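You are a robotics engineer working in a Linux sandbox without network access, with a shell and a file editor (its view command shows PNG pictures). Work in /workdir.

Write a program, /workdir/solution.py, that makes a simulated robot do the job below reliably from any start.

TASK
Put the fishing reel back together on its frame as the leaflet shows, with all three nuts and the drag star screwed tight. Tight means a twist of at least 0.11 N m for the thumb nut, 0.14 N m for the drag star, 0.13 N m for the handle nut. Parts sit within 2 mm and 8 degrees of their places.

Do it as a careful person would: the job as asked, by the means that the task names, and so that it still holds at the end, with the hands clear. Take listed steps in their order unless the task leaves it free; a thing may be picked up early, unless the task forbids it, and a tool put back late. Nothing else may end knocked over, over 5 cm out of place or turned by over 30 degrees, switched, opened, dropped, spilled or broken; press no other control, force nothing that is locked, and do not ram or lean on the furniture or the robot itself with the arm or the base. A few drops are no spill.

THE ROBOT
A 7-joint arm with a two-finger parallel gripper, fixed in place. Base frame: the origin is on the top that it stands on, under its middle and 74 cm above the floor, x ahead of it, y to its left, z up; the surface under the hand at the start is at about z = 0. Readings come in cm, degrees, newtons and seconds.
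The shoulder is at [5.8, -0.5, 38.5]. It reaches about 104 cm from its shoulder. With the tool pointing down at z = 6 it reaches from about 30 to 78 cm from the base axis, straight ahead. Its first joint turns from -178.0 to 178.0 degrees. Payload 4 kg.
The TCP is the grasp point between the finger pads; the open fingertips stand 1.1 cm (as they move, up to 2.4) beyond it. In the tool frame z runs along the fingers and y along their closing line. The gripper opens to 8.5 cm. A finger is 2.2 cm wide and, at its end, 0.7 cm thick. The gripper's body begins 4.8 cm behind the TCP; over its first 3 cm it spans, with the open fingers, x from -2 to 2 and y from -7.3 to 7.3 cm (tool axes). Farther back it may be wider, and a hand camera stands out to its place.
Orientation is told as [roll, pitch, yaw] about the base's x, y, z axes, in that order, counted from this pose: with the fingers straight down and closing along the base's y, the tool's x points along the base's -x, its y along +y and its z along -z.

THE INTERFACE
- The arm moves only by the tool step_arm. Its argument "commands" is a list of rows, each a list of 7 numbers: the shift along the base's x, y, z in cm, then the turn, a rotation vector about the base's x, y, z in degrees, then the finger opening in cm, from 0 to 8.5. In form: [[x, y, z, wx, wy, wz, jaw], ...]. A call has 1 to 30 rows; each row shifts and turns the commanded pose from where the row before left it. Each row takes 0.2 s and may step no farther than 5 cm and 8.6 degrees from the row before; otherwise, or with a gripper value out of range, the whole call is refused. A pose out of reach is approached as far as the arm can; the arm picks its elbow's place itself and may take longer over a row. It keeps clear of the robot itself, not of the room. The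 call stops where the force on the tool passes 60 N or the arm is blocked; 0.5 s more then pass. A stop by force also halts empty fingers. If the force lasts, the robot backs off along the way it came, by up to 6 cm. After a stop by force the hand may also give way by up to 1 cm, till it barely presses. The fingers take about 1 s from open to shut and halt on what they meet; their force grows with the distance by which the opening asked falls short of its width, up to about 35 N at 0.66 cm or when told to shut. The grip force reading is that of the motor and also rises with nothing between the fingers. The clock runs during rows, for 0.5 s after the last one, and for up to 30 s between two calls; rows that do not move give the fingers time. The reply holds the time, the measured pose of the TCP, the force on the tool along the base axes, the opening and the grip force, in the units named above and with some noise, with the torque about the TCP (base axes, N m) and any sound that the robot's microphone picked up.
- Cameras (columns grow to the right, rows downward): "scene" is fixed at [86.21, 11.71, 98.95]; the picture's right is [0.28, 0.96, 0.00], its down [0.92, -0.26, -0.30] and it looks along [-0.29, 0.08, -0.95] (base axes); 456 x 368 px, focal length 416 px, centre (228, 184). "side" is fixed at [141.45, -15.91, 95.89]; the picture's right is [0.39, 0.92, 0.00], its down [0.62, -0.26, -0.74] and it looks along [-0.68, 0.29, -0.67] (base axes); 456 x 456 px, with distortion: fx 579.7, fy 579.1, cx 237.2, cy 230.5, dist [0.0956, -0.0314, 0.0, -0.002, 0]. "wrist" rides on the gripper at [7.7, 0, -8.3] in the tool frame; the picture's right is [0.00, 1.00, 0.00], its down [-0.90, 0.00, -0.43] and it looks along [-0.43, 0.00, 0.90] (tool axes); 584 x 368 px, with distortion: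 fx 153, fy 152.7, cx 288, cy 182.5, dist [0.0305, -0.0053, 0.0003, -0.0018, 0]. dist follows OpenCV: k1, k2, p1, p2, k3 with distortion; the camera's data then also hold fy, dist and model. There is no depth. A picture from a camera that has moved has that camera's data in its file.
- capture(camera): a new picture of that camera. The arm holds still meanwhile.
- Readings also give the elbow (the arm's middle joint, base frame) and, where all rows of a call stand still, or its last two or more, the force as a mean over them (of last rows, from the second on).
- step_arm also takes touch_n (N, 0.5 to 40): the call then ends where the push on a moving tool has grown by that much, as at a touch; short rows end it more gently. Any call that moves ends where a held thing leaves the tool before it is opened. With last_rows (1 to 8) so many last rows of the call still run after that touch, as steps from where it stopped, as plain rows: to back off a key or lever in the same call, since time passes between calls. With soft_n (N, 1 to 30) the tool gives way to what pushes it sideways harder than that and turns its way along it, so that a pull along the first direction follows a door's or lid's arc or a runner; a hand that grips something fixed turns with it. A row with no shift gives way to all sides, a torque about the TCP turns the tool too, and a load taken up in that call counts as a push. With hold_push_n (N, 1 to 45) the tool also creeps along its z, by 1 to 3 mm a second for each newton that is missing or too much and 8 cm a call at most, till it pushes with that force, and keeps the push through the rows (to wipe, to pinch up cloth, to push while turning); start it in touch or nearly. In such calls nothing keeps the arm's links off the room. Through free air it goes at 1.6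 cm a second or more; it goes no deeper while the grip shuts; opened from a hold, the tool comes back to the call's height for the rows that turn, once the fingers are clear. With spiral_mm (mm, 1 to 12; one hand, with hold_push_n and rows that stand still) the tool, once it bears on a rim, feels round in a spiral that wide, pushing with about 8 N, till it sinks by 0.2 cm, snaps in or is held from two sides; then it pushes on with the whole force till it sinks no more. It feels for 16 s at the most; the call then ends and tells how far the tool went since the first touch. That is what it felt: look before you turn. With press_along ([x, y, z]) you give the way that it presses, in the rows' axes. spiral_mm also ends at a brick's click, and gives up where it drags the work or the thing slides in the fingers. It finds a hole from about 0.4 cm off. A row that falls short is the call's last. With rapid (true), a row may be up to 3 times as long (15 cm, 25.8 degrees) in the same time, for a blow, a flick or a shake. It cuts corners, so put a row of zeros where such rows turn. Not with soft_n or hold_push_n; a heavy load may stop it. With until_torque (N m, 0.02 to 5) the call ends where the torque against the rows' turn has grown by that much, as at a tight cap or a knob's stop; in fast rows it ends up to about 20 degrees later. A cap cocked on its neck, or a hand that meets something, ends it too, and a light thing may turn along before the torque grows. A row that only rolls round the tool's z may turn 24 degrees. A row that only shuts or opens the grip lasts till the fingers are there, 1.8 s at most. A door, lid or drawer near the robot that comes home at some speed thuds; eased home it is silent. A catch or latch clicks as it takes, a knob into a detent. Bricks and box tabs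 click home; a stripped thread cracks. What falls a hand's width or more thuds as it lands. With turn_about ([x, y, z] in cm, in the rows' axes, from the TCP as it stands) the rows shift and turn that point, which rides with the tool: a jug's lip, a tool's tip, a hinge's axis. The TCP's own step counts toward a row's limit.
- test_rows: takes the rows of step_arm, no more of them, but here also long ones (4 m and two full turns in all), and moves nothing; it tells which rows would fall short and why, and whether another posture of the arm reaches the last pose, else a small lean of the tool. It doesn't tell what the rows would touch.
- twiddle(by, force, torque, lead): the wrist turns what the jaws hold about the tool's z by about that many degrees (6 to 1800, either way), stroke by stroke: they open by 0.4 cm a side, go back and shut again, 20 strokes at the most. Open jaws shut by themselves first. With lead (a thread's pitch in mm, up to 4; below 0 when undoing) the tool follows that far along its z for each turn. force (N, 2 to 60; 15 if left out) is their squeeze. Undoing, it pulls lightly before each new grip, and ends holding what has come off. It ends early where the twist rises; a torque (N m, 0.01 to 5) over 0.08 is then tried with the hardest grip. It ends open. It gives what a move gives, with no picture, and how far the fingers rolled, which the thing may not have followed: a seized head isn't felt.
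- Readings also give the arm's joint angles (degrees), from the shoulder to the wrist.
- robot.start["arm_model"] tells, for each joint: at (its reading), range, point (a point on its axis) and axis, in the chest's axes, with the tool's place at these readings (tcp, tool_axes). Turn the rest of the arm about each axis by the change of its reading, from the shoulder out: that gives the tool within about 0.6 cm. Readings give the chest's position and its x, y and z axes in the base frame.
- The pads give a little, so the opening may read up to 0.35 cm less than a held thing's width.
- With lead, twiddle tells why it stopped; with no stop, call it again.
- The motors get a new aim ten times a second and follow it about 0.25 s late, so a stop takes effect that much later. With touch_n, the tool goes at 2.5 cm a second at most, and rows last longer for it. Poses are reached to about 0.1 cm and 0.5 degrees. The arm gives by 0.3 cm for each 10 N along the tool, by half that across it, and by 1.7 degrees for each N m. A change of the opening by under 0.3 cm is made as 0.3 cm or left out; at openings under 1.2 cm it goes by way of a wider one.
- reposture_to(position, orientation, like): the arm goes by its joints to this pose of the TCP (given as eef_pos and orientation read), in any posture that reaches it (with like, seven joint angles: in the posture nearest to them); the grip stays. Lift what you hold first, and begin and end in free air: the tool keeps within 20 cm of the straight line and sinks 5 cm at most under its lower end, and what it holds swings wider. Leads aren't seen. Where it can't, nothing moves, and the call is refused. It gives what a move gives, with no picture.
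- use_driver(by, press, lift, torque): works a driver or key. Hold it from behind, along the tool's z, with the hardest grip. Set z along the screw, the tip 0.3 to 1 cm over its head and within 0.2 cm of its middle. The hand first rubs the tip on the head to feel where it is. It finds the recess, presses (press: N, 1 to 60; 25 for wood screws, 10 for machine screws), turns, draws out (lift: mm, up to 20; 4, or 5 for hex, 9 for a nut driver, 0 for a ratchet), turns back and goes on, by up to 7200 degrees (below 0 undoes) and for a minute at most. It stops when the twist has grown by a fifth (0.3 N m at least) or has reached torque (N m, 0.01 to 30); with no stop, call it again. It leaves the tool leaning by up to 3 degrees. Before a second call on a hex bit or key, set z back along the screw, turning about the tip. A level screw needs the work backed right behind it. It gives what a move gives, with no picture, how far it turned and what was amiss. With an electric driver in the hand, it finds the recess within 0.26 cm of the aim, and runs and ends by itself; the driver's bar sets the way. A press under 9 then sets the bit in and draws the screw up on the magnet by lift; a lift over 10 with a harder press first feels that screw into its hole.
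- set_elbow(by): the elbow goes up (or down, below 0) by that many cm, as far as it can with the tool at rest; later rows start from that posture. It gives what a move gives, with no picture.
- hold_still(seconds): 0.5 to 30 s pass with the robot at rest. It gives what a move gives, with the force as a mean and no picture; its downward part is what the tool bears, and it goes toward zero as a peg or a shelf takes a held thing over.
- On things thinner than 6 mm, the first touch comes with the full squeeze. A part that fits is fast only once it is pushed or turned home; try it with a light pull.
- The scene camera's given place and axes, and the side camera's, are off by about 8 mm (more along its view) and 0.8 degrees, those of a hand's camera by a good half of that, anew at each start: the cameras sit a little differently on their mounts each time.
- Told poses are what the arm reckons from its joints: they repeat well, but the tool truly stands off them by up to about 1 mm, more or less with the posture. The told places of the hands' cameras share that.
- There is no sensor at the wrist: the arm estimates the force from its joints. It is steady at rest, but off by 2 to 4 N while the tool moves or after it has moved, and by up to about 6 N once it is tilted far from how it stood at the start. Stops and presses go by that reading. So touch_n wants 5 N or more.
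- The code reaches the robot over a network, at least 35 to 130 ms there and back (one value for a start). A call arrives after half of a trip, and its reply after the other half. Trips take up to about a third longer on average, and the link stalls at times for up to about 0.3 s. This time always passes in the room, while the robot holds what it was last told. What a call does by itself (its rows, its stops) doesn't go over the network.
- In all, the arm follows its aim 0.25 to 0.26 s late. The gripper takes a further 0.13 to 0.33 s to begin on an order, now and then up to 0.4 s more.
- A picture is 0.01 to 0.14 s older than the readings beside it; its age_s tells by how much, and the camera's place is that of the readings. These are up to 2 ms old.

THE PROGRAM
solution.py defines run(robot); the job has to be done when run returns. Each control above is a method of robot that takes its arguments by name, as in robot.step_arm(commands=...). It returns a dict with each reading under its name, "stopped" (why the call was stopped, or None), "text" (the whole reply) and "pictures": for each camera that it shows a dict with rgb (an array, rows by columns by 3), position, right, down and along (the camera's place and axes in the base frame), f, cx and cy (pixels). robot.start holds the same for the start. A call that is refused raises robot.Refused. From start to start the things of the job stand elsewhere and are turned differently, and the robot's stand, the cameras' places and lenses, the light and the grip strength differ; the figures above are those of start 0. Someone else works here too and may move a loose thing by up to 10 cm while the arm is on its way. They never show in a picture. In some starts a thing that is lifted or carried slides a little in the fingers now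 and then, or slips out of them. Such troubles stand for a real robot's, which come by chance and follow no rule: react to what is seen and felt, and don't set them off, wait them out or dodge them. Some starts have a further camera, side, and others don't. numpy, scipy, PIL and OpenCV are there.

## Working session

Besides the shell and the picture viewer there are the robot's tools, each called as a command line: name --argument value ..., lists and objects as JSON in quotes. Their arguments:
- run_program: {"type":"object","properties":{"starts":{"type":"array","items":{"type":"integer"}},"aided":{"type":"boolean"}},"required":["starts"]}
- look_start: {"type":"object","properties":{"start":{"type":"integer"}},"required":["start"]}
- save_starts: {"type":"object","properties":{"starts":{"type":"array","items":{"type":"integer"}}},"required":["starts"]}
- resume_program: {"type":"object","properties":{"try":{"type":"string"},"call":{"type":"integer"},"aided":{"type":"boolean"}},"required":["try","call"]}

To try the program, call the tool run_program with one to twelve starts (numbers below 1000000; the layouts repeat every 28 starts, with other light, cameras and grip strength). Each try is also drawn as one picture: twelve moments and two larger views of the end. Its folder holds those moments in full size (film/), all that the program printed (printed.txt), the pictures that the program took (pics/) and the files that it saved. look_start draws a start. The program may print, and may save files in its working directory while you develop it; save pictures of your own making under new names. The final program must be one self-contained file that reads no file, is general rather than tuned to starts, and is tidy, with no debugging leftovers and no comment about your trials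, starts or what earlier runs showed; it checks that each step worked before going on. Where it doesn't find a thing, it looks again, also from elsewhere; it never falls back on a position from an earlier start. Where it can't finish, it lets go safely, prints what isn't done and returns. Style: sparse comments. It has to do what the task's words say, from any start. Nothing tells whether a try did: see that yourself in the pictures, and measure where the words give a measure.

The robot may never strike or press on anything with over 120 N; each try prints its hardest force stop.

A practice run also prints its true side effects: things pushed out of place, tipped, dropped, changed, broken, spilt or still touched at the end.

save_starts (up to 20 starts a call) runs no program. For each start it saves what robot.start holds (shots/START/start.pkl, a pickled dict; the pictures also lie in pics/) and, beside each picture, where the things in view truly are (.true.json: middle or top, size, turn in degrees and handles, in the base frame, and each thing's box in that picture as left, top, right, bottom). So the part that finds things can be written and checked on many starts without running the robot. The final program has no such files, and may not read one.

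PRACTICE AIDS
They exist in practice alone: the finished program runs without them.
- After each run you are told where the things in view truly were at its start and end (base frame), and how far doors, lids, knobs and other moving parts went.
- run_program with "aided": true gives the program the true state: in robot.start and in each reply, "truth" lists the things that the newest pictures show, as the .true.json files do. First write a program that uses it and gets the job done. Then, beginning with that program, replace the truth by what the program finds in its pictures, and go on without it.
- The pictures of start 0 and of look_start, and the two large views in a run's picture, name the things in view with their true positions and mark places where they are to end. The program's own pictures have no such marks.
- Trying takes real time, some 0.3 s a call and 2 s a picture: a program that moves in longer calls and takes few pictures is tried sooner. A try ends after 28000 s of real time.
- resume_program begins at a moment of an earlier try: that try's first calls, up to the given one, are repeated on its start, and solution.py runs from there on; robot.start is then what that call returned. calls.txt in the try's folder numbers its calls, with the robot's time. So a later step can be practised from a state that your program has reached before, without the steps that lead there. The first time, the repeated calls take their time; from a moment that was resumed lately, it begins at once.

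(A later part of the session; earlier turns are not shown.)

```bash
cd /workdir; cat src/e_fit.py src/f_search.py
```

```text
FINE = 4
BLUR = .85
CONTRAST = (np.eye(3) - .55 / 3).astype('f4')      # shadows change lightness, so colour counts for more
SLIDES = [(1, 0, 0, 0, 0, 0), (0, 1, 0, 0, 0, 0)]
RISE = [(0, 0, 1, 0, 0, 0)]
TIPS = [(0, 0, 0, 1, 0, 0), (0, 0, 0, 0, 1, 0)]
TURN = [(0, 0, 0, 0, 0, 1)]


def coverage(view, kind, where, window, blur=BLUR):
    """For each pixel of the window, the share of the ground and of each colour's level and steep faces."""
    low, size = window
    pixels = ((view.project(apply(where, kind.ends)) - low + .5) * FINE - .5) * 16
    pixels = np.clip(pixels, -2e5, 2e5).round().astype('i4')
    eye, lying, faces = apply(inverse(where), view.place)[2], int(abs(where[2, 2]) < .75), []
    for solid in kind.solids:
        count, label = len(solid.outline), 1 + 2 * kind.colours.index(solid.colour)
        both, pixels = pixels[:2 * count], pixels[2 * count:]
        nearness = -abs(eye - np.clip(eye, solid.bottom, solid.top))
        if not solid.hole:
            faces.append((nearness, 0, label + 1 - lying, cv2.convexHull(both)))
        if nearness:
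            faces.append((nearness, 1 + solid.hole, label + lying, both[count:] if eye > solid.top else both[:count]))
    labels = np.zeros(size[::-1] * FINE, 'u1')
    for _, _, label, outline in sorted(faces, key=lambda face: face[:2]):
        cv2.fillConvexPoly(labels, outline, label, shift=4)
    shares = [cv2.resize(cv2.compare(labels, label, cv2.CMP_EQ), tuple(size), interpolation=cv2.INTER_AREA)
              for label in range(len(kind.palette))]
    return cv2.GaussianBlur(np.dstack(shares).astype('f4') / 255, (0, 0), blur)


def nudged(where, move):
    """The pose shifted, and turned about its own origin."""
    return pose(where[:3, 3] + move[:3], spin(move[3:]) @ where[:3, :3])


def displacement(kind, a, b):
    """How far the points of a thing are apart at most between two of its poses."""
    return np.linalg.norm(apply(a, kind.ends) - apply(b, kind.ends), axis=1).max()


class Patch:
    """The pixels of a view on and round a thing, with the colours that explain them best."""

    def __init__(self, view, kind, where, usable=None, ring=2.5, blur=BLUR):
        self.view, self.kind, self.where, self.blur = view, kind, where, blur
        outline = view.project(apply(where, kind.ends))
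        limits = np.array(view.colour.shape[1::-1])
        low = np.clip(np.floor(outline.min(0) - ring - 3), 0, limits - 2).astype(int)
        high = np.clip(np.ceil(outline.max(0) + ring + 3), low + 2, limits).astype(int)
        self.window = low, high - low
        crop = np.s_[low[1]:high[1], low[0]:high[0]]
        shares = coverage(view, kind, where, self.window, blur)
        outside = cv2.distanceTransform((shares[..., 0] > .5).astype('u1'), cv2.DIST_L2, 3)
        weights = np.clip(ring + 1 - outside, 0, 1) * (view.clear if usable is None else usable)[crop]
        self.chosen = weights > 0
        self.weights, self.shares = weights[self.chosen], shares[self.chosen]
        self.pixels, self.ground = view.colour[crop][self.chosen], view.ground[crop][self.chosen]
        plain = self.pixels - self.shares[:, :1] * (self.ground - 1)
        area = cv2.contourArea(cv2.convexHull(outline.astype('f4')))
        self.seen = (self.weights @ (1 - self.shares[:, 0])) / max((1 - shares[..., 0]).sum(), 1.)
        self.seen *= min(1., cv2.contourArea(cv2.convexHull(np.clip(outline, 0, limits).astype('f4'))) / max(area, 1.))
        self.trust = self.weights
        for _ in range(3):
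            weighted = self.shares.T * self.trust
            self.palette = np.linalg.solve(weighted @ self.shares + .5 * np.eye(len(kind.palette)),
                                           weighted @ plain + .5 * kind.palette)
            self.error = (plain - self.shares @ self.palette) @ CONTRAST
            self.trust = self.weights / (1 + (self.error ** 2).sum(1) / .15 ** 2)

    def gain(self):
        """How much better the thing explains the pixels than the bare ground does."""
        bare, drawn = [np.log1p((error ** 2).sum(1) / .2 ** 2)
                       for error in ((self.pixels - self.ground + 1 - self.palette[0]) @ CONTRAST, self.error)]
        return self.weights @ (bare - drawn)

    def slopes(self, moves):
        """How the pixels change with each move, and the moves scaled to about a third of a pixel."""
        step = .3 / self.view.scale(self.where[:3, 3])
        sizes = np.array([step if any(move[:3]) else np.degrees(step / self.kind.radius) for move in moves])
        change = np.array([np.subtract(*[coverage(self.view, self.kind, nudged(self.where, np.multiply(move, size * way)),
                                                  self.window, self.blur)[self.chosen] for way in (1, -1)]) / (2 * size)
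                           for move, size in zip(moves, sizes)])
        return (change @ self.palette + change[..., :1] * (self.ground - 1)) @ CONTRAST


def fit(views, kind, where, moves=None, blurs=(BLUR,) * 5, masks=None, stride=.4, **options):
    """Moves the thing's pose till its drawing agrees with the views."""
    moves = moves or SLIDES + TURN * bool(kind.symmetry or not upright(where))
    for blur in blurs:
        normal, pull = 1e-3 * np.eye(len(moves)), np.zeros(len(moves))
        for view, mask in zip(views, masks or [None] * len(views)):
            patch = Patch(view, kind, where, mask, blur=blur, **options)
            slopes = patch.slopes(moves)
            normal += np.einsum('apc,p,bpc->ab', slopes, patch.trust, slopes)
            pull += np.einsum('apc,p,pc->a', slopes, patch.trust, patch.error)
        move = 1.4 * np.linalg.solve(normal, pull) @ moves
        length = np.linalg.norm(move[:3]) + np.radians(np.linalg.norm(move[3:])) * kind.radius
        where = nudged(where, move * min(1, stride / max(length, 1e-9)))
        if length < .004 and blur == blurs[-1]:
            break
    return where


def misfit(view, kind, where):
    """The mean disagreement of the picture with the thing in its usual colours, from zero to one."""
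    patch = Patch(view, kind, where)
    gaps = ((shades(patch.pixels) - shades(patch.shares @ kind.palette)) / (.5, .25, .12)) ** 2
    return 1 - patch.weights @ np.exp(-.5 * gaps.sum(1)) / max(patch.weights.sum(), 1.)


def calibrate(views, frame):
    """The hand camera's mounting error and the frame's pose, from the marks on the frame."""
    mount, sightings = np.zeros(6), []
    guesses = [fit([view], FRAME, frame, blurs=(2.5, 2.5, 2, 1.5, 1.2, 1, 1, 1)) for view in views]
    place = np.r_[frame[:2, 3], heading(frame[:3, 0])]

    def errors(values):
        return np.concatenate([view.correct(values[:6]).project(apply(flat(*values[6:]), mark)) - pixel
                               for view, mark, pixel in sightings] + [values[:6] * .02])

    for _ in range(2):
        sightings.clear()
        for (view, guess), (kind, mark) in itertools.product(zip(views, guesses), MARKS):
            start = guess @ pose(mark)
            found = fit([view], kind, start, blurs=(1.3,) + (BLUR,) * 5, ring=2)
            if apart(found, start) < .4 and Patch(view, kind, found).seen > .9:
                sightings.append((view, mark, view.project(found[:3, 3])))
        if len(sightings) < 3 * len(views):
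            raise Trouble('too few marks of the frame were seen')
        result = least_squares(errors, np.r_[mount, place], loss='cauchy', f_scale=.3)
        mount, place = result.x[:6], result.x[6:]
        guesses = [flat(*place)] * len(views)
    if np.median(abs(errors(result.x))) > .4:
        raise Trouble('the marks of the frame do not agree')
    frame = min((flat(*place[:2], place[2] + half) for half in (0, 180)),
                key=lambda where: sum(misfit(view, FRAME, where) for view in views))
    return mount, frame


def spot_leaflet(views, frame):
    """The pose of the leaflet: paper within its sheet's outline and none just outside of it."""
    def border(inset):
        across, up = np.linspace(inset - 21, 21 - inset, 15), np.linspace(inset, 30 - inset, 11)
        return np.vstack([sheet_points(across, up[[0, -1], None]), sheet_points(across[[0, -1], None], up)])

    papers = [(likeness(shades(view.colour), PAPER, (.45, .13, .06)) - .3) * view.clear for view in views]
    points = np.vstack([border(.5), sheet_points(np.linspace(-18, 18, 9)[:, None], np.linspace(3, 27, 6)), border(-.7)])
    signs = np.r_[np.ones(len(points) - len(border(0))), -np.ones(len(border(0)))]

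    def best(xs, ys, yaws):
        offsets = np.array(list(itertools.product(xs, ys, [0])), float)[:, None]
        scores = [sum(view.sample(paper, apply(frame, points @ rz(yaw).T + offsets)) @ signs
                      for view, paper in zip(views, papers)) for yaw in yaws]
        yaw, offset = np.unravel_index(np.argmax(scores), np.shape(scores))
        return *offsets[offset, 0, :2], yaws[yaw]

    rough = best(np.arange(-24, 25, 2), np.arange(16, 48, 1.5), np.arange(-45, 46, 5))
    return frame @ flat(*best(*[middle + np.arange(-5, 6) * step for middle, step in zip(rough, (.4, .3, 1))]))


# ---------------------------------------------------------------- finding things

FAIR, POOR = .32, .25
SURE, TIPPED, FALLEN = range(3)     # a thing stands as it was seen, may have tipped over, or may lie anyhow


@dataclass(eq=False)
class Thing:
    kind: Kind
    pose: np.ndarray = None
    fitted: bool = False
    doubt: int = SURE
    askew: bool = False
    retaken: int = 0
    last_seen: np.ndarray = None
    facing: tuple = (0, 0, 1)       # where its top pointed when it was let go
    misses: tuple = ()      # tool poses with which it was not got hold of
    duds: tuple = ()        # poses in which it only seemed to be there

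    @property
    def middle(self):
        """The place on the ground under its middle."""
        return apply(self.pose, self.kind.middle(self.pose[2, 2] > .7)) * (1, 1, 0)

    @property
    def footing(self):
        """The height of what it lies on."""
        return max(0, self.cloud[:, 2].min()) if self.askew else 0.

    @property
    def cloud(self):
        return apply(self.pose, self.kind.cloud)

    @property
    def pieces(self):
        return [apply(self.pose, solid.ends) for solid in self.kind.solids if not solid.hole]


def masked(view, pieces, thing=None):
    """One where neither the hand nor any of these convex pieces is seen, except those behind the thing."""
    mask = np.ones_like(view.clear)
    for piece in pieces:
        view.cover(mask, piece)
    if thing is not None:
        front = np.zeros_like(mask)
        for piece in thing.pieces:
            view.cover(front, piece, 1)
        reach = np.linalg.norm(thing.pose[:2, 3] - view.place[:2])
        for piece in pieces:
            if np.linalg.norm(piece[:, :2] - view.place[:2], axis=1).min() < reach:
                view.cover(front, piece)
        mask = np.maximum(mask, front)
    return view.clear * cv2.erode(mask, np.ones((3, 3), 'u1'))


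def worth(view, places):
    """How well the view shows these places: near and from above is best."""
    sight = view.place - places
    distance = np.linalg.norm(sight, axis=-1)
    return (sight[..., 2] / distance) ** 2 * (30 / distance) ** 2


def agreement(kind, shares, pixels, ground=TABLE):
    """For each pixel, how well the usual colours explain it under some shading and gloss."""
    palette = np.tile(kind.palette, (len(pixels), 1, 1))
    palette[:, 0] = np.multiply(ground, .8)
    shiny = np.r_[0, np.repeat([colour in METALS for colour in kind.colours], 2)]
    steep, shares = np.arange(len(kind.palette)) % 2 == 0, shares[..., None]
    expected = (shares * palette).sum(1)
    doubts = np.hstack([shares * palette * (.3 + .2 * shiny[:, None]), shares * .3 * (shiny * steep)[:, None] * TABLE,
                        (1 - shares[:, :1]) * .1 * np.array(PALE),
                        .25 * np.sqrt(shares) * (palette - expected[:, None])])
    spread = np.einsum('pli,plj->pij', doubts, doubts) + (.02 + .04 * expected.max(1))[:, None, None] ** 2 * np.eye(3)
    gaps = pixels - expected
    return np.exp(-.25 * (gaps * np.linalg.solve(spread, gaps[..., None])[..., 0]).sum(1))


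def rating(views, masks, kind, where):
    """From zero to one, how well the thing, with table or wood round it, explains the views."""
    inside, around, seen = np.array([0, 1e-3]), np.array([1e-3, 1e-3]), 0.
    for view, mask in zip(views, masks):
        patch = Patch(view, kind, where, mask, ring=max(2.5, .5 * view.scale(where[:3, 3])))
        agrees = np.maximum(agreement(kind, patch.shares, patch.pixels, patch.ground),
                            .9 * agreement(kind, patch.shares, patch.pixels, np.multiply(WOOD, .8)))
        agrees = np.stack([agrees, np.ones_like(agrees)])
        inside = inside + agrees @ (patch.weights * (1 - patch.shares[:, 0]))
        around = around + agrees @ (patch.weights * patch.shares[:, 0])
        seen = max(seen, patch.seen)
    return inside[0] / inside[1] * around[0] / around[1] * min(1, seen / .7)


def merged(things, origin):
    """Upright things as one shape in the origin's axes."""
    solids = []
    for thing in things:
        local = inverse(origin) @ thing.pose
        solids += [replace(solid, outline=apply(local, level(solid.outline, 0))[:, :2], bottom=solid.bottom + local[2, 3],
                           top=solid.top + local[2, 3]) for solid in thing.kind.solids]
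    return Kind('reel', solids, 0.)


def likeliest(views, things, options):
    """The one among the options, each a list of further things, that explains the views best."""
    origin, scores = things[0].pose, np.zeros(len(options))
    shapes = [merged(things + option, origin) for option in options]
    cloud = np.vstack([thing.cloud for option in options for thing in option])
    for view in views:
        low, high = np.clip(bounds(view.project(cloud)) + [[-3], [4]], 0, view.colour.shape[1::-1]).astype(int)
        crop = np.s_[low[1]:high[1], low[0]:high[0]]
        if view.clear[crop].any():
            chosen = view.clear[crop] > 0
            scores += [agreement(shape, coverage(view, shape, origin, (low, high - low))[chosen],
                                 view.colour[crop][chosen]).sum() for shape in shapes]
    log('likeliest', scores - scores.max())
    return options[scores.argmax()]


def postures(kind, peak, lean):
    """Guesses at the pose of a thing that rests so with its middle at the peak."""
    turns = range(0, 360, 45) if kind.symmetry == 360 or lean % 180 else [0]
    return [peak @ flat(0, 0, turn) @ kind.resting(lean) for turn in turns]


def gain(views, masks, kind, where):
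    return sum(Patch(view, kind, where, mask, ring=3).gain() for view, mask in zip(views, masks))


def ranked(views, masks, kind, poses):
    """The poses from the likeliest down; in doubt a thing is taken to be upright."""
    return sorted(poses, key=lambda where: -(1 + .04 * upright(where)) * gain(views, masks, kind, where))


def best_fit(views, masks, kind, guesses):
    rough = ranked(views[:1], masks, kind, [fit(views[:1], kind, guess, None, (2, 1.5, 1.2, 1), masks) for guess in guesses])
    fine = [fit(views, kind, guess, None, (1.2, 1, BLUR, BLUR), masks) for guess in rough[:len(views)]]
    return ranked(views, masks, kind, fine)[0]


def top_view(kind, where, half, step):
    """The number of each colour of the thing as it is seen from above, and zero round it."""
    labels = np.zeros((2 * round(half / step) + 1,) * 2, 'u1')
    for solid in sorted(kind.solids, key=lambda solid: apply(where, solid.ends)[:, 2].max()):
        if not solid.hole:
            outline = hull(apply(where, solid.ends)[:, :2]) / step + len(labels) // 2
            cv2.fillConvexPoly(labels, (outline * 16).round().astype('i4'), kind.colours.index(solid.colour) + 1, shift=4)
    return labels


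class Search:
    """Looks for things on a square of the table, in the parts of the views that nothing known explains."""
    STEP = .3

    def __init__(self, views, middle, half, pieces):
        self.views, self.masks = views, [masked(view, pieces) for view in views]
        self.places = grid(middle, half, self.STEP, 0.)
        self.shades = [shades(view.colour).astype('f4') for view in views]
        self.worths = [worth(view, self.places).astype('f4') for view in views]
        table = [view.sample(cv2.blur(likeness(shade, TABLE, (.6, .12, .07)), (2, 2)) * view.clear, self.places)
                 for view, shade in zip(views, self.shades)]
        self.bare = np.max(table, 0)

    def open_spots(self):
        """Places with much bare table round them."""
        room = cv2.distanceTransform((cv2.blur(self.bare, (3, 3)) > .4).astype('u1'), cv2.DIST_L2, 5) * self.STEP
        return list(self.places[::10, ::10][room[::10, ::10] > 7])

    def explain(self, pieces):
        self.masks = [mask * masked(view, pieces) for view, mask in zip(self.views, self.masks)]

    def peaks(self, kind, lean, count=4):
        """Places and turns at which the thing's main colour shows, with bare table round it."""
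        rest, yaws = kind.resting(lean), kind.yaws(lean, 15)
        half = np.abs(apply(rest, kind.ends)[:, :2]).max() + 1.8
        plans = [top_view(kind, flat(0, 0, yaw) @ rest, half, self.STEP) for yaw in yaws]
        main = np.bincount(plans[0][plans[0] > 0]).argmax()
        colour, height = kind.colours[main - 1], apply(rest, kind.middle(lean < 45))[2]
        sums = np.zeros((*self.bare.shape, 2), 'f4')
        for view, shade, mask, weight in zip(self.views, self.shades, self.masks, self.worths):
            image = np.dstack([likeness(shade, colour, (.7 if colour in METALS else .45, .2, .11)) * mask, mask])
            sums += view.sample(image, self.places + height * UP) * weight[..., None]
        coloured = (sums[..., 0] + .1 * sums[..., 1]) / (sums[..., 1] + .05) * (1.2 - self.bare)
        bare = np.maximum(self.bare, .7 * (sums[..., 1] < .05))
        scores = []
        for plan in plans:
            gap = cv2.distanceTransform((plan == 0).astype('u1'), cv2.DIST_L2, 3) * self.STEP
            inner, ring = [cv2.filter2D(image, -1, (zone / zone.sum()).astype('f4'))
                           for image, zone in ((coloured, plan == main), (bare, (gap > .2) & (gap < 1)))]
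            scores.append(inner * ring ** 2)
        best, found = np.max(scores, 0), []
        while len(found) < count and best.max() > max(.04, .3 * found[0][0] if found else 0):
            cell = np.unravel_index(best.argmax(), best.shape)
            yaw = yaws[np.argmax([score[cell] for score in scores])]
            found.append((best[cell], flat(*self.places[cell][:2], yaw)))
            cv2.circle(best, tuple(map(int, cell[::-1])), int((kind.radius + .5) / self.STEP), 0, -1)
        return [where for _, where in found]

    def best_views(self, kind, where, count=3):
        cloud = apply(where, kind.cloud)[None]
        values = [worth(view, where[:3, 3]) * view.sample(mask, cloud).mean() ** 2
                  for view, mask in zip(self.views, self.masks)]
        order = [index for index in np.argsort(values)[::-1][:count] if values[index] > .02]
        return [self.views[index] for index in order], [self.masks[index] for index in order]

    def judge(self, kind, peak, lean):
        views, masks = self.best_views(kind, peak @ kind.resting(lean))
        where = best_fit(views, masks, kind, postures(kind, peak, lean)) if views else peak
        return rating(views, masks, kind, where), where

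    def assign(self, kinds, leaning=False):
        """Yields the kinds with their poses, the surest first, each on what the others have left."""
        kinds = list(kinds)
        while kinds:
            sought = [*dict.fromkeys(kinds), *[stack for stack in STACKS if set(STACKS[stack]) <= set(kinds)]]
            options = [(kind, *self.judge(kind, peak, lean))
                       for kind in sought for lean in (0,) + kind.leans * leaning for peak in self.peaks(kind, lean)]
            taken, bar = [], max([FAIR] + [.7 * score for _, score, _ in options])
            for kind, score, where in sorted(options, key=lambda option: -option[1] - .03 * option[0].radius):
                members = STACKS.get(kind, {kind: 0})
                alone = all(apart(where, thing.pose) > thing.kind.radius + .3 for thing in taken)
                if score > bar and alone and set(members) <= set(kinds):
                    taken.append(Thing(kind, where))
                    for member, z in members.items():
                        kinds.remove(member)
                        yield member, raised(where, z)
            if not taken:
                return
            self.explain([piece for thing in taken for piece in thing.pieces])


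def in_sight(views, height):
    """For each view, one where nothing known hides what is at this height."""
    return [view.clear * (view.heights < height + .3) for view in views]


def strays(views, kind, middle, half, supports, count=2):
    """The places on the table or the supports at which the views agree on the thing's colours instead of the ground's."""
    step = max(.4, half / 60)
    places = np.stack([grid(middle, half, step, z) for z in np.arange(.3, 17, step)])
    sums, weights = np.log(.1) * .4, .4
    for view in views:
        alike = np.max([likeness(shades(view.colour), colour, (.6, .25, .13)) for colour in kind.colours], 0)
        image = np.dstack([cv2.blur(alike * view.strangeness(), (3, 3)), view.clear, view.heights]).astype('f4')
        signs, clear, heights = np.moveaxis([view.sample(image, layer) for layer in places], -1, 0)
        weight = clear * (heights < places[..., 2]) * np.minimum(worth(view, places), 1)
        sums, weights = sums + weight * np.log(signs + .1), weights + weight
    scores, found = gaussian_filter(np.exp(sums / weights) - .1, kind.radius / step / 2, mode='constant'), []
    scores *= np.minimum(KDTree(supports).query(places, distance_upper_bound=9)[0], places[..., 2]) < kind.radius + 1
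    while len(found) < count and scores.max() > .04:
        log('stray', kind.name, places.reshape(-1, 3)[scores.argmax()], scores.max())
        found.append(places.reshape(-1, 3)[scores.argmax()])
        scores[np.linalg.norm(places - found[-1], axis=-1) < kind.radius + 1.5] = 0
    return found


def centred(kind, axes, place):
    return pose(place - kind.centre(pose(axes=axes)), axes)


def fallen_pose(views, kind, place, priors):
    """The pose of a thing with its middle near that place, and whether it is askew: at none of the priors and not
    resting on the bare table."""
    masks, anyhow = in_sight(views, place[2]), SLIDES + RISE + TIPS + TURN

    def merit(where):
        return max(0, gain(views, masks, kind, where)) * rating(views, masks, kind, where) * (1 + .05 * where[2, 2])

    def refined(guesses, moves):
        guesses = ranked(views, masks, kind, guesses)
        for keep, blurs, stride in ((16, (3, 3, 2.5, 2, 1.5), .3 * kind.radius + .2), (5, (1.5, 1.5, 1.2, 1, 1), .6),
                                    (2, (BLUR,) * 6, .4)):
            guesses = sorted((fit(views, kind, guess, moves, blurs, masks, stride, ring=blurs[0] + 2)
                              for guess in guesses[:keep]), key=merit, reverse=True)
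        return guesses[0]

    rests = [flat(*place[:2], yaw) @ kind.resting(lean)
             for lean in (0, *(kind.leans or [90])) for yaw in kind.yaws(lean, 30)]
    grounded = refined(priors + rests, SLIDES + TURN)
    perched = refined([centred(kind, rest[:3, :3], place) for rest in rests], SLIDES + RISE + TURN)
    tumbled = [centred(kind, axes, place) for axes in Rotation.random(40 + kind.symmetry, random_state=0).as_matrix()]
    rough = max(refined([grounded, perched], anyhow), refined(tumbled, anyhow), key=merit)
    leaning = refined([centred(kind, rough[:3, :3] @ rz(turn) @ ry(flip), kind.centre(rough))
                       for turn in kind.yaws(0, 45) for flip in (0, 180)], anyhow)
    best = np.argmax([1.12 * merit(grounded), 1.05 * merit(perched), merit(leaning)])
    log('fallen', kind.name, place, *[(kind.centre(w), round(lean_of(w)), round(merit(w))) for w in (grounded, perched, leaning)], best)
    return (grounded, perched, leaning)[best], best > 0
```

```bash
cd /workdir; cat src/g_bench.py
```

```text
# ---------------------------------------------------------------- the bench

OUTLOOKS = (-30, 9), (-30, -15), (0, -18), (30, -15), (30, 9), (0, 12)
SAFE_HEIGHT = 9.
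HOLDERS = BLOCK, PEG


class Bench:
    """The robot with what it knows of the table."""

    def __init__(self, robot):
        self.robot, self.arm = robot, Arm(robot)
        self.lens = inverse(self.arm.tool) @ View(robot.start['pictures']['wrist']).told
        self.mount = np.zeros(6)
        self.frame = self.leaflet = None
        self.things = [Thing(kind) for kind in [seat.kind for seat in SEATS] + list(HOLDERS)]
        self.spots = []

    def picture(self):
        picture = self.robot.capture(camera='wrist')['pictures']['wrist']
        return View(picture, self.mount, self.lens, self.arm.width)

    def known(self, *without):
        things = [Thing(STAND, np.eye(4)), Thing(FRAME, self.frame), Thing(LEAFLET, self.leaflet), *self.things]
        return [thing for thing in things if thing.pose is not None and thing not in without]

    def obstacles(self, *without):
        return np.vstack([thing.cloud for thing in self.known(*without)])

    def pieces(self, *without):
        return [piece for thing in self.known(*without) for piece in thing.pieces]

    def travel(self, goal):
        self.arm.obstacles = self.obstacles()
        self.arm.travel(goal)

    def viewpoint(self, target, height, side=None):
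        """A tool pose that has the camera as nearly over the target as the arm can bring it."""
        self.arm.obstacles = self.obstacles()
        bearing, options = self.arm.bearing(target), []
        side = bearing if side is None else side
        for turn, tilt, pull in itertools.product(range(-180, 180, 30), range(-30, 46, 15), range(-24, 25, 4)):
            axes = pointing(side + turn, tilt)
            eye = target + rz(bearing) @ (pull, 0, height)
            x, y, z = (target - eye) @ axes
            if -.6 * z < x < .12 * z and abs(y) < .8 * z:
                options.append((abs(pull) + abs(tilt) / 6 + abs(turn) / 45, pose(eye - axes @ CAMERA, axes)))
        for _, tool in sorted(options, key=lambda option: option[0]):
            if self.arm.free(tool, 2.5):
                return tool
        raise Trouble('no place to look from')

    def look(self, target, height, side=None):
        self.travel(self.viewpoint(np.asarray(target, float), height, side))
        return self.picture()

    def find_frame(self):
        """Finds the frame and the leaflet, and corrects the hand camera's mounting on the way."""
        self.arm.floor = 27.5
        self.arm.move(raised(self.arm.aim, max(0, 33 - self.arm.aim[2, 3])))
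        spots = [spot_frame(View(picture), (35, 10), 70) for picture in self.robot.start['pictures'].values()]
        targets = [where[:3, 3] for score, where in sorted(spots, key=lambda spot: -spot[0]) if score > .05]
        targets += [self.arm.shoulder * (1, 1, 0) + rz(bearing) @ (50, 0, 0) for bearing in (30, -10, 70, -50)]
        for target in targets:
            score, frame = spot_frame(self.look(target, 42), target, 35)
            if score > .12:
                break
        else:
            raise Trouble('the frame was not found')
        views = [self.look(frame[:3, 3], 42)]
        self.frame, self.arm.floor = spot_frame(views[0], frame[:3, 3], 16)[1], SAFE_HEIGHT
        middle, bearing = self.frame[:3, 3], self.arm.bearing(self.frame[:3, 3])
        for turn, height, ahead in ((90, 27, -4), (150, 16.5, 0), (75, 16.5, -5), (0, 16.5, 0),
                                    (-75, 16.5, -5), (-150, 16.5, 0), (-90, 27, 4)):
            self.travel(pose(middle + rz(bearing + turn) @ (ahead, 0, height), pointing(bearing + turn)))
            views.append(self.picture())
        self.mount, self.frame = calibrate(views[1:], self.frame)
        views = [view.correct(self.mount) for view in views]
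        self.leaflet = spot_leaflet(views, self.frame)
        log('calibrated', self.mount, self.frame[:2, 3], heading(self.frame[:3, 0]), 'leaflet', self.leaflet[:2, 3], heading(self.leaflet[:3, 0]))
        return views

    def prepare(self):
        for tries_left in (2, 1, 0):
            try:
                return self.survey(self.find_frame(), (False, True))
            except Trouble:
                if not tries_left:
                    raise

    def missing(self):
        return [thing for thing in self.things if thing.pose is None and thing.kind.grips]

    def identify(self, views, middle, half, passes=(True,)):
        """Gives a pose to each thing that has none and shows in the views."""
        search = Search(views, middle, half, self.pieces())
        for leaning in passes:
            wanted = [thing for thing in self.things if thing.pose is None]
            for kind, where in search.assign([thing.kind for thing in wanted], leaning):
                thing = next(thing for thing in wanted if thing.kind is kind and thing.pose is None)
                thing.pose, thing.askew, thing.doubt = where, False, max(thing.doubt, TIPPED if leaning else SURE)
                log('found', kind.name, where[:3, 3], heading(where[:3, 0]), where[2, 2])
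            if not self.missing():
                break
        return search

    def survey(self, views, passes=(True,)):
        """Looks over the whole table, and again from other places while a part is missing."""
        outlooks = [apply(self.frame, (x, y, 0)) for x, y in OUTLOOKS]
        others = [self.arm.shoulder * (1, 1, 0) + rz(bearing) @ (reach, 0, 0)
                  for reach, way in ((28, 1), (72, -1)) for bearing in range(-60, 101, 40)[::way]]
        for targets in (outlooks, others):
            views += self.overlook([(target, 30) for target in targets])
            search = self.identify(views, self.frame[:2, 3], 66, passes)
            self.spots = self.spots or search.open_spots()
            if not self.missing():
                break

    def overlook(self, outlooks):
        """Views taken with the hand high over whatever may lie on the table."""
        self.arm.floor, views = SAFE_HEIGHT, []
        for outlook in outlooks:
            with suppress(Trouble):
                views.append(self.look(*outlook))
        self.arm.floor = 0.
        return views

    def lose(self, thing, place):
        """Forgets where the thing is, and the holder that it may have been moved with."""
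        thing.pose, thing.last_seen = None, place * (1, 1, 0)
        for other in self.things:
            if other.kind in HOLDERS and other.pose is not None and apart(other.pose, pose(place)) < 1:
                other.pose = None

    def backed(self, views, thing):
        return [view.against(self.known(thing)) for view in views]

    def strays(self, thing, views, middle, half):
        supports = [other.cloud for other in self.known(thing) if other.kind not in (STAND, LEAFLET)]
        return strays(views, thing.kind, middle, half, np.vstack(supports))

    def leads(self, thing):
        """Poses at which a lost thing may be: round where it was last seen, round the reel, then anywhere."""
        views, middle = [], self.frame[:3, 3]
        for place, half in ((thing.last_seen, 27), (middle, 27), (middle, 66)):
            if place is None:
                continue
            log('SEEK', thing.kind.name, place, half)
            thing.pose = None
            if half < 30:
                sides = self.arm.bearing(place) + np.array([90, 0, -90])
                views += self.overlook([(place + rz(side) @ (7, 0, 0), 27, side) for side in sides])
                self.identify(views, place, half)
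            else:
                self.survey(views)
            if thing.pose is not None:
                yield thing.pose
            for spot in self.strays(thing, self.backed(views, thing), place, half):
                thing.doubt, thing.askew = FALLEN, True
                yield centred(thing.kind, np.eye(3), spot)

    def flanking(self):
        """Views from either side of where the hand is."""
        middle, views = self.arm.aim, []
        for offset in (9, -9):
            tool = middle @ pose((0, offset, 0))
            if self.arm.free(tool, 2):
                self.travel(tool)
                views.append(self.picture())
        return views

    def confirm(self, thing, views, leans=()):
        """Refines the thing's pose from close views, trying these other leans too, and tells whether it is there."""
        if thing.askew:
            views = self.backed(views, thing)
            masks = in_sight(views, thing.kind.centre(thing.pose)[2])
        else:
            holders = [other for other in self.things if other.kind in HOLDERS]
            masks = [masked(view, self.pieces(thing, *holders), thing) for view in views]
        guesses = [[thing.pose]] + [postures(thing.kind, pose(thing.middle), lean) for lean in leans]
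        where = ranked(views, masks, thing.kind, [best_fit(views, masks, thing.kind, poses) for poses in guesses])[0]
        score = min(rating(some, masks, thing.kind, where) for some in (views, views[:1]))
        log('confirm', thing.kind.name, where[:3, 3], 'moved', apart(where, thing.pose), 'up', where[2, 2], 'score', score, len(views), leans or '')
        if score > (FAIR if thing.askew else POOR):
            thing.pose = where
        return thing.pose is where

    def examine(self, thing):
        """Makes sure of a thing's pose from close by; returns the view from above, or None if it is not there."""
        expected, view = thing.pose, self.look(thing.middle + thing.footing * UP, 18 + thing.kind.face)
        tag('look', thing.kind.name, thing.pose)
        if thing.doubt == SURE and self.confirm(thing, [view]) and apart(thing.pose, expected) < .5:
            return view
        views, leans = [view] + self.flanking(), () if thing.askew else (0, *thing.kind.leans)
        if thing.doubt == FALLEN:
            backed, priors = self.backed(views, thing), [] if thing.askew else [thing.pose]
            for place in self.strays(thing, backed, thing.middle, thing.kind.radius + 2)[:1]:
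                (thing.pose, thing.askew), leans = fallen_pose(backed, thing.kind, place, priors), ()
        return view if self.confirm(thing, views, leans) else None

    def locate(self, thing):
        """Finds a thing, brings its neighbours up to date and returns the view from above."""
        view = thing.pose is not None and self.examine(thing)
        if not view and thing.pose is not None:
            self.lose(thing, thing.middle)
        fresh = (lead for lead in self.leads(thing) if all(apart(lead, dud) > 2 for dud in thing.duds))
        leads = itertools.chain(fresh, self.leads(thing))
        while not view:
            thing.pose = next(leads, None)
            if thing.pose is None:
                raise Impasse(f'the {thing.kind.name} was not found')
            with suppress(Trouble):
                view = self.examine(thing)
        for other in self.known(thing):
            loose = not other.fitted if other.kind.grips else other.kind in HOLDERS and thing.doubt == FALLEN
            if loose and apart(other.pose, thing.pose) < other.kind.radius + 6:
                self.confirm(other, [view])
        return view

    def inspect(self, place):
        """Views of a place on the reel."""
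        view = self.look(place, 15)
        return [view] + self.flanking()

    def reel(self, *without):
        return [Thing(FRAME, self.frame)] + [thing for thing in self.things if thing.fitted and thing not in without]
```

```bash
cd /workdir; cat src/h_job.py; cat dev/build.sh dev/m_main.py dev/ed.py
```

```text
# ---------------------------------------------------------------- the job

STEEPEST = 30       # a part taken with the hand tilted more than this is set down and taken anew
HOVER = 1.2
PLAY = .45
SHIFTS = (0, 0, 0), (.12, 0, .7), (-.06, .1, -.7), (-.06, -.1, 0)


@dataclass
class Grasp:
    """The tool's pose in the part's axes, and whether the part may go to its seat so."""
    hold: np.ndarray
    width: float
    opening: float
    direct: bool


def back(tool, by):
    return tool @ pose((0, 0, -by))


def astride(nut, side):
    """The pose of the tool in which it turns a nut on its thread."""
    height = .55 * (nut.kind.face - .6) + fingertip(nut.kind.grips[0].width)
    return pose(nut.pose[:3, 3] + UP * height, pointing(side))


def crowding(room):
    return 6 * max(0, 1 - room) ** 2


def holds(thing, grip):
    """The grip's poses of the tool that suit the way in which the thing lies, each with its cost."""
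    tip, footing = fingertip(grip.width), thing.footing
    tips = corners([(-1.1, -grip.width / 2, tip), (1.1, grip.width / 2, tip)])
    for hold, tilt, cost in grip.holds():
        tool = thing.pose @ hold
        sunk = max(0, footing - .05 - apply(tool, tips)[:, 2].min())
        if slant(tool) < 61 and abs(tool[2, 1]) < .35 and sunk < .75:
            yield shifted(hold, thing.pose[2, :3] * sunk), cost + max(tilt, slant(tool)) / 10 + 3 * sunk + 10 * abs(tool[2, 1])


def stances(kind, hold):
    """The poses over the origin in which the hand can let go of what it holds so, with their costs, the best first:
    upright, or so nearly that it rights itself, else on its side."""
    boxes, options = hand_boxes(2.), []
    for axes in [np.eye(3)] + [pointing(0, tilt) @ hold[:3, :3].T for tilt in TILTS]:
        rest = kind.grounded(axes)
        tool, lean = rest @ hold, lean_of(rest)
        if slant(tool) < 61 and abs(tool[2, 1]) < .1 and lowest(boxes[2:], tool) > .3 and lowest(boxes[:2], tool) > -.45:
            lying = 4 + min(abs(lean - other) for other in (0, *kind.leans) if other < 110) / 20
            lying += 6 * (lean > 172 - kind.topples)
            options.append((2 * lean / kind.topples if lean < kind.topples / 2 else lying, rest))
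    return sorted(options, key=lambda option: option[0])


class Job(Bench):
    def grasps(self, thing):
        """The ways to take hold of a thing, the best first."""
        kind, options, bearing = thing.kind, [], self.arm.bearing(thing.middle)
        for grip in kind.grips:
            for hold, cost in holds(thing, grip):
                tool, direct = thing.pose @ hold, grip is kind.grips[0] and slant(hold) < STEEPEST + 1
                cost += abs(wrap(heading(tool[:3, 0]) - bearing)) / 180 + 5 * (not direct) + 4 * (grip is not kind.grips[0])
                cost += 4 * (slant(hold) > 61) + 3 * sum(turn_between(tool, miss) < 25 for miss in thing.misses)
                options += [(cost + extra, Grasp(hold, grip.width, grip.width + 2 * gap, direct and not thing.askew))
                            for gap, extra in ((.55, 0), (.3, 1))]
        others, good = self.obstacles(thing), []
        nearby = others[np.linalg.norm(others - thing.middle, axis=1) < 40]
        for cost, grasp in sorted(options, key=lambda option: option[0]):
            if len(good) > 11 and cost > sorted(good)[11][0] or good and cost > min(good)[0] + 3:
                break
            path = [back(thing.pose @ grasp.hold, by) for by in (0, 1.5, 3, 4.5)]
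            if all(self.arm.free(tool, .12, opening=grasp.opening, obstacles=nearby) for tool in path[::3]):
                room = min(self.arm.clearance(tool, grasp.opening, obstacles=nearby) for tool in path)
                rests = stances(kind, grasp.hold)
                alone = box_gap(hand_boxes(grasp.width)[:2], path[0], nearby) > .05
                around = self.arm.clearance(path[0], grasp.opening, obstacles=thing.cloud) > .05
                if room > .12 and rests and alone and around:
                    good.append((cost + crowding(room) + rests[0][0], len(good), grasp))
        return [grasp for *_, grasp in sorted(good)]

    def placing(self, thing, hold, goals, lift, margin):
        """The best of these poses of the thing for the hand that brings it down from that much higher."""
        others, opening, options = self.obstacles(thing), thing.kind.grips[0].width + .8, []
        for goal in goals:
            path = [raised(goal, by) @ hold for by in np.linspace(.3, lift, 4)]
            if all(self.arm.free(tool, margin, opening=opening, obstacles=others) for tool in path):
                room = min(self.arm.clearance(tool, opening, obstacles=others) for tool in path)
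                elbow, roll = self.arm.solve(path[0])[[3, 6]]
                strain = abs(roll - self.arm.joints[6]) / 900 + (abs(roll) > 165) + max(0, elbow - 120) / 10
                along = abs(goal[:3, 2] @ rz(self.arm.bearing(goal[:3, 3]))[:, 0])      # best laid across the arm
                options.append((crowding(room) + strain + along, goal))
        return min(options, key=lambda option: option[0])[1] if options else None

    def seating(self, thing, seat, hold, margin):
        """The pose in which the thing comes to rest on its seat, turned so as to suit the hand."""
        yaws = range(0, 360, seat.kind.symmetry if seat.kind.symmetry > 90 else 15)
        goals = [self.frame @ flat(*seat.place[:2], yaw, seat.rest) for yaw in yaws]
        return self.placing(thing, hold, goals, seat.entry + HOVER - seat.rest, margin)

    def sighting(self, thing, held, moves=None):
        """The pose in the tool's axes at which a picture shows the thing in the hand."""
        view = self.picture()
        tag('hand', thing.kind.name, self.arm.tool @ held)
        where = fit([view], thing.kind, self.arm.tool @ held, moves, (1.5, 1.2, 1) + (BLUR,) * 4)
        return inverse(self.arm.tool) @ where

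    def close_on(self, thing, grasp):
        """Comes in from behind the grasp and grips the thing."""
        tool = thing.pose @ grasp.hold
        self.arm.settle(back(tool, 4))
        if not self.arm.approach(tool) or abs(self.arm.grip(0) - grasp.width) > .45:
            self.arm.grip(grasp.opening)
            self.arm.move(back(self.arm.aim, 4), 1.)
            raise Trouble(f'the grip missed the {thing.kind.name}')
        held = inverse(self.arm.tool) @ thing.pose
        seen = self.sighting(thing, held)
        log('gripped', thing.kind.name, self.arm.width, displacement(thing.kind, held, seen))
        pushed = displacement(thing.kind, held, seen) > .3
        slack = max(0, thing.cloud[:, 2].max() - lowest(hand_boxes(self.arm.width)[:2], self.arm.tool))
        self.arm.load = Load(seen if pushed else held, seen, bounds(thing.kind.cloud), self.arm.width, slack)
        thing.pose, thing.askew, thing.misses, thing.duds = None, False, (), ()

    def pushes(self, thing, loose):
        """The shifts along the ground that take a thing into the open past what is fixed, each with its cost."""
        outline, others = hull(thing.cloud[:, :2]), KDTree(self.obstacles(thing)[:, :2])
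        walls = [hull(piece[:, :2]).astype('f4') for piece in self.pieces(thing, *loose)
                 if piece[:, 2].max() > thing.footing + .3 and piece[:, 2].min() < thing.cloud[:, 2].max()]

        def overlap(shift):
            return sum(cv2.intersectConvexConvex((outline + shift).astype('f4'), wall)[0] for wall in walls)

        for way in circle(1):
            for length in itertools.takewhile(lambda by: overlap(way * by) < overlap(0) + .1, range(1, 15)):
                remote = max(0, abs(self.arm.reach(thing.middle[:2] + way * length) - 50) - 20)
                cramped = max(0, 4 - others.query(outline + way * length)[0].min())
                if length % 2 == 0:
                    yield np.r_[way * length, 0], length / 3 + 2 * cramped + remote

    def shove(self, thing):
        """Pushes a thing that cannot be gripped where it lies into the open with the shut fingers."""
        loose = [other for other in self.known(thing) if other.kind.grips and not other.fitted]
        fixed, everything, boxes = self.obstacles(thing, *loose), self.obstacles(), hand_boxes(0)
        options = [(cost + abs(tilt) / 20 + (turn % 180 == 0), shift, pointing(heading(shift) + turn, tilt))
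                   for shift, cost in self.pushes(thing, loose) for turn in range(0, 360, 90) for tilt in (0, -24, 24, -45, 45)]
        for _, shift, axes in sorted(options, key=lambda option: option[0]):
            tool, way = pose(thing.middle - axes[:, 2] * (fingertip(0) - .6), axes), shift / np.linalg.norm(shift)
            tool = raised(tool, thing.footing + .15 - lowest(boxes[:2], tool))
            starts = (shifted(tool, -way * by) for by in np.arange(0, 20, .25))
            start = next(start for start in starts if box_gap(boxes, start, thing.cloud) > .3)
            end = shifted(start, shift + .3 * way)
            if all(self.arm.free(back(start, by), .12, opening=0, obstacles=everything) for by in (0, 1.5, 3, 4.5)) and all(
                    self.arm.free(spot, .12, opening=0, obstacles=fixed) for spot in np.linspace(start, end, 9)):
                break
        else:
            return
        log('SHOVE', thing.kind.name, thing.middle, thing.footing, shift, slant(start))
        self.arm.grip(0)
        self.travel(back(start, 4.5))
        self.arm.settle(back(start, 4))
        self.arm.approach(start)
        self.arm.approach(shifted(self.arm.aim, (end - start)[:3, 3]))
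        self.arm.move(back(shifted(self.arm.aim, -.4 * way), 4), 1.)
        for other in [thing] + loose:
            if segment_gap(other.cloud, thing.middle - way, thing.middle + shift) < thing.kind.radius + 1:
                other.doubt = FALLEN
        self.lose(thing, thing.middle + shift)

    def take(self, thing, seat):
        """Picks the thing up, and tells whether it can go to its seat as it is held."""
        above = self.locate(thing)
        if thing.kind is STAR and thing.pose[:3, 2] @ thing.facing < 0:       # it looks the same from both sides
            thing.pose = thing.pose @ STAR_OVERTURNED
        grasps = self.grasps(thing)
        if not grasps or len(thing.misses) == 2:
            thing.misses += (thing.pose,)
            self.shove(thing)
            raise Trouble(f'there is no way to take hold of the {thing.kind.name}')
        grasp = next((g for g in grasps if g.direct and self.seating(thing, seat, g.hold, -.05) is not None), None)
        direct, grasp = grasp is not None, grasp or grasps[0]
        log('grasp', thing.kind.name, 'direct', direct, 'tilt', slant(grasp.hold), slant(thing.pose @ grasp.hold), 'opening', grasp.opening, 'of', len(grasps), 'r', self.arm.reach(thing.middle))
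        thing.misses += (thing.pose @ grasp.hold,)
        self.arm.grip(grasp.opening)
        self.travel(back(thing.pose @ grasp.hold, 4.5))
        expected, view = thing.pose, self.picture()
        tag('pre', thing.kind.name, thing.pose)
        if not self.confirm(thing, [view, above]) or apart(thing.pose, expected) > .3:
            raise Trouble(f'the {thing.kind.name} has moved')
        self.close_on(thing, grasp)
        self.arm.move(raised(self.arm.aim, 1.2), .6)
        return direct

    def release(self, thing, where, opening):
        self.arm.load, thing.pose, thing.facing = None, where, where[:3, 2]
        self.arm.grip(opening)
        self.arm.move(raised(self.arm.aim, 1.), 1.)

    def above(self, goal):
        """How far the thing in the hand is above this pose."""
        return (self.arm.tool @ self.arm.load.held)[2, 3] - goal[2, 3]

    def lower(self, goal):
        self.arm.touch(raised(self.arm.aim, -self.above(goal) - .4), .4)

    def arrives(self, goal):
        """Travels to a pose if there is a way, and tells whether there was."""
        try:
            self.travel(goal)
        except Slip:
            raise
        except Trouble:
            return False
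        return True

    def set_down(self, thing):
        """Stands the thing, or else lays it, on a free spot of the table that the hand reaches well."""
        hold, here, others = inverse(self.arm.load.held), self.arm.tool[:3, 3], self.obstacles()
        spots = [spot for spot in self.spots if -50 < self.arm.bearing(spot) < 70
                 and np.linalg.norm((others - spot)[:, :2], axis=1).min() > thing.kind.radius + 4]
        spots.sort(key=lambda spot: np.linalg.norm(spot - here) + 3 * max(0, abs(self.arm.reach(spot) - 48) - 8))
        for (_, rest), spot in itertools.product(stances(thing.kind, hold)[:4], spots[:40:2]):
            goal = self.placing(thing, hold, [flat(*spot[:2], yaw) @ rest for yaw in range(0, 360, 15)],
                                2 + self.arm.load.slack, .05)
            if goal is not None and self.arrives(raised(goal, 2 + self.arm.load.slack) @ hold):
                log('STAGE', thing.kind.name, spot, goal[2, 2])
                self.lower(goal)
                if lean_of(goal) < thing.kind.topples:
                    goal = flat(*spot[:2], heading(goal[:3, 0])) @ thing.kind.resting(0)
                thing.doubt = TIPPED
                return self.release(thing, goal, self.arm.width + 1.1)
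        raise Impasse(f'there is no free spot on the table for the {thing.kind.name}')

    def sag(self, thing):
        """How far the thing has slid down in the fingers since it was taken."""
        load, tool = self.arm.load, self.arm.tool
        moves = [(*UP, 0, 0, 0), (*tool[:3, 1], 0, 0, 0)] + TURN * bool(thing.kind.symmetry)
        seen = self.sighting(thing, load.seen, moves)
        log('slide', thing.kind.name, displacement(thing.kind, seen, load.seen), tool[2, :3] @ (seen - load.seen)[:3, 3], self.arm.width - load.width)
        return tool[2, :3] @ (load.seen - seen)[:3, 3]

    def ease(self, goal):
        """Works the cover's bearing onto the end of the spool's shaft."""
        for _ in range(3):
            self.arm.wiggle()
            log('eased', self.above(goal))
            if self.above(goal) < 0:
                break

    def push_home(self, thing, goal):
        """Lowers the thing to its place, feeling for the hole where it catches, and lets go of it there."""
        start, play = self.arm.aim @ self.arm.load.held, PLAY + max(0, -thing.kind.grips[0].place[2])
        for shift in SHIFTS[:1] if thing.kind is PLATE else SHIFTS:       # a miss tilts the plate in the grip
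            hover = start @ flat(*shift) @ inverse(self.arm.load.held)
            self.arm.settle(hover)
            self.lower(goal)
            log('foot', thing.kind.name, self.above(goal))
            if self.above(goal) > play:
                self.arm.feel_round(4)
                self.lower(goal)
                log('SPIRAL', thing.kind.name, self.above(goal), apart(self.arm.tool, hover))
            if self.above(goal) <= play and apart(self.arm.tool, hover) < .55:
                if thing.kind is COVER:
                    self.ease(goal)
                return self.release(thing, goal, self.arm.width + .85)
            self.arm.move(raised(self.arm.aim, hover[2, 3] - self.arm.aim[2, 3]), 1.)
        raise Trouble(f'the {thing.kind.name} did not go on')

    def insert(self, thing, seat):
        """Brings the thing in the hand to where it rests on its seat."""
        load = self.arm.load
        goal = self.seating(thing, seat, inverse(load.held), -.3)
        if goal is None:
            raise Trouble(f'the hand cannot bring the {thing.kind.name} to its seat')
        hover = raised(goal, seat.entry + HOVER - seat.rest) @ inverse(load.held)
        try:
            self.travel(hover)
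            sag = self.sag(thing)
            if (sag > .25 or abs(self.arm.width - load.width) > .15) and thing.retaken < 2:
                thing.retaken += 1
                raise Trouble(f'the {thing.kind.name} slid in the fingers')
            if sag > .15:
                load.held = shifted(load.held, self.arm.tool[2, :3] * -sag)
            self.push_home(thing, goal)
        except Slip:
            if apart(self.arm.tool, hover) > 4 or not self.catch(thing, seat, goal, load):
                raise
        thing.fitted = True
        if thing.kind is STAR and thing.last_seen is not None:
            self.check_way_up(thing, seat)

    def check_way_up(self, star, seat):
        """Takes the star off again if it has slid past its thread, as it does when it is upside down."""
        options = [star], [Thing(STAR, raised(star.pose, seat.place[2] - seat.rest))]
        if likeliest(self.inspect(star.pose[:3, 3]), self.reel(star), options) is options[1]:
            star.pose, width = options[1][0].pose, STAR.grips[0].width
            self.embrace(star)
            star.pose = star.pose @ STAR_OVERTURNED
            self.close_on(star, Grasp(inverse(star.pose) @ self.arm.aim, width, width + 1, False))
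            star.fitted = False
            self.arm.move(raised(self.arm.aim, seat.entry + HOVER - seat.place[2]), .6)

    def catch(self, thing, seat, goal, load):
        """Tells whether a part that fell over its seat went onto it, and pushes it home if it hangs on the way."""
        grasp = Grasp(inverse(load.held), load.width, load.width + 1.1, True)
        self.arm.grip(grasp.opening)
        options = [[Thing(thing.kind, raised(goal, by))] for by in np.arange(0, seat.entry - seat.rest + .3, .5)]
        found = likeliest(self.inspect(goal[:3, 3]), self.reel(), [[]] + options)
        thing.pose = found[0].pose if found else None
        if found and distance(thing.pose, goal) > .1:
            self.travel(back(thing.pose @ grasp.hold, 4.5))
            self.close_on(thing, grasp)
            self.push_home(thing, goal)
        return bool(found)

    def straddle(self, thing, tools):
        """Comes down with open fingers round a part on the reel, in the pose that the arm reaches best."""
        opening, others = thing.kind.grips[0].width + 1, self.obstacles()
        tools = [tool for tool in tools if (joints := self.arm.solve(tool)) is not None and abs(joints[6]) < 160]
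        if not tools:
            raise Trouble(f'the hand cannot reach the {thing.kind.name}')
        tool = min(tools, key=lambda tool: turn_between(tool, self.arm.tool)
                   + 360 * (self.arm.clearance(tool, opening, obstacles=others) < .1))
        self.arm.grip(opening)
        self.arm.move(raised(self.arm.aim, 3))
        self.travel(raised(tool, 4.5))
        self.arm.settle(raised(tool, 2.5))
        if not self.arm.approach(tool):
            raise Trouble(f'the fingers did not go round the {thing.kind.name}')

    def embrace(self, nut):
        self.straddle(nut, [astride(nut, heading(nut.pose[:3, 0]) + side) for side in nut.kind.grips[0].sides])

    def screw(self, nut, seat, by, torque):
        """Turns the nut between the fingers, and tells the twist at which they stopped."""
        self.arm.settle(astride(nut, heading(self.arm.tool[:3, 0])))
        turned, twist = self.arm.twiddle(by, torque, seat.lead if by > 0 else -seat.lead)
        if self.arm.width < nut.kind.grips[0].width - .6:
            raise Trouble(f'the fingers lost the {nut.kind.name}')
        nut.pose[2, 3] = max(seat.place[2], nut.pose[2, 3] - turned * seat.lead / 3600)
        log('twiddled', seat.kind.name, nut.pose[2, 3], turned, twist)
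        return twist

    def tighten(self, nut, seat):
        """Screws a nut down till the twist rises near its seat, then nips it up well beyond what is asked."""
        self.embrace(nut)
        for _ in range(8):
            twist = self.screw(nut, seat, 720, 1.6 * seat.tight)
            if twist > 1.1 * seat.tight and nut.pose[2, 3] < .3 * seat.rest + .7 * seat.place[2]:
                for _ in range(3):
                    self.screw(nut, seat, 40, 2.5 * seat.tight)
                return self.arm.move(raised(self.arm.aim, 4), 1.)
        raise Impasse(f'the {nut.kind.name} did not screw tight')

    def complete(self, thing, seat):
        """Fits one part, starting over when a step fails."""
        reason = f'the {thing.kind.name} could not be held so as to fit it'
        for _ in range(12):
            try:
                if self.arm.load:
                    self.set_down(thing)
                if not thing.fitted and self.take(thing, seat):
                    self.insert(thing, seat)
                if thing.fitted:
                    return self.tighten(thing, seat) if seat.tight else None
            except Slip as slip:
                log('SLIP', thing.kind.name, *slip.args)
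                print(f'The {thing.kind.name} slipped out of the fingers; looking for it.')
                self.lose(thing, *slip.args)
                thing.doubt = FALLEN
            except (Trouble, self.robot.Refused) as trouble:
                log('TROUBLE', trouble)
                print(f'Trying again, as {trouble}.')
                thing.doubt, reason = FALLEN if len(thing.misses) > 1 else max(thing.doubt, TIPPED), trouble
                if len(thing.misses) == 4 and thing.pose is not None:
                    thing.duds += (thing.pose,)
                    self.lose(thing, thing.middle)
        raise Impasse(reason)

    def skew(self, handle):
        """How far the fitted handle is turned from the line of the studs."""
        views = self.inspect(handle.pose[:3, 3])
        guesses = [fit(views[:1], HANDLE, handle.pose @ flat(0, 0, turn), TURN) for turn in range(-90, 90, 15)]
        handle.pose = fit(views, HANDLE, ranked(views, [view.clear for view in views], HANDLE, guesses)[0], TURN)
        log('HANDLE', wrap(heading(handle.pose[:3, 0]) - heading(self.frame[:3, 0]), 180))
        return wrap(heading(handle.pose[:3, 0]) - heading(self.frame[:3, 0]), 180)

    def crank(self, handle, by):
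        """Turns the fitted handle by one of its knobs."""
        self.straddle(handle, [handle.pose @ pose(knob.place + UP * fingertip(knob.width), pointing(side))
                               for knob in HANDLE.grips[1:] for side in (0, 180)])
        hold, steps = inverse(handle.pose) @ self.arm.aim, 1 + int(abs(by) / 8)
        if abs(self.arm.grip(0) - HANDLE.grips[1].width) < .3:
            for _ in range(steps):
                handle.pose = handle.pose @ flat(0, 0, by / steps)
                self.arm.touch(handle.pose @ hold, .4)
        self.arm.grip(HANDLE.grips[1].width + 1)

    def align(self, handle, nut, seat):
        """Where its nut has dragged the handle round, slackens the nut, turns the handle back and tightens anew."""
        for tries_left in range(6, -1, -1):
            if abs(self.skew(handle)) < 6:
                return
            if not tries_left:
                raise Impasse('the handle does not lie along the frame')
            with suppress(Trouble):
                self.embrace(nut)
                self.screw(nut, seat, -240, 4 * seat.tight)
                self.crank(handle, -self.skew(handle))
            self.complete(nut, seat)

    def withdraw(self, thing):
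        """Sets down what the hand may still hold and takes the hand clear."""
        for _ in range(3):
            with suppress(Trouble, Impasse, self.robot.Refused):
                if self.arm.load:
                    self.set_down(thing)
        self.arm.load = None
        with suppress(Trouble, self.robot.Refused):
            self.arm.grip(self.arm.width + 1)
            self.arm.move(raised(self.arm.aim, np.clip(30 - self.arm.aim[2, 3], 0, 10)), 2.)


def run(robot):
    job, thing, done = Job(robot), None, 0
    try:
        job.prepare()
        for thing, seat in zip(job.things, SEATS):
            job.complete(thing, seat)
            done += 1
            log('DONE', seat.kind.name)
        job.align(job.things[done - 2], thing, seat)
        print('The reel is assembled, with its nuts and the drag star tight.')
    except Exception as reason:
        log(_tb.format_exc())
        print(f'Stopped: {reason}. Not done: {", ".join(seat.kind.name for seat in SEATS[done:]) or "the handle"}.')
    job.withdraw(thing)
#!/bin/bash
# build.sh MAIN : development build
cd /workdir; cat src/[a-y]_*.py | sed 's/^def run(robot)/def real_run(robot)/' > solution.py; cat dev/devtail.py dev/$1 >> solution.py; python -m py_compile solution.py

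EXTRA = {}
_ff = Job.find_frame
def _find_frame(job):
    views = _ff(job); EXTRA.update(lens=job.lens, mount=job.mount, frame=job.frame, leaflet=job.leaflet); return views
Job.find_frame = _find_frame
def dev_main(robot):
    real_run(robot)
def edit(path,*pairs):
    s=open(path).read()
    for a,b in pairs:
        assert a in s,(path,a)
        s=s.replace(a,b)
    open(path,'w').write(s)
def between(path,a,b,new):
    s=open(path).read(); i=s.index(a); j=s.index(b,i) if b else len(s)
    open(path,'w').write(s[:i]+new+s[j:])
```

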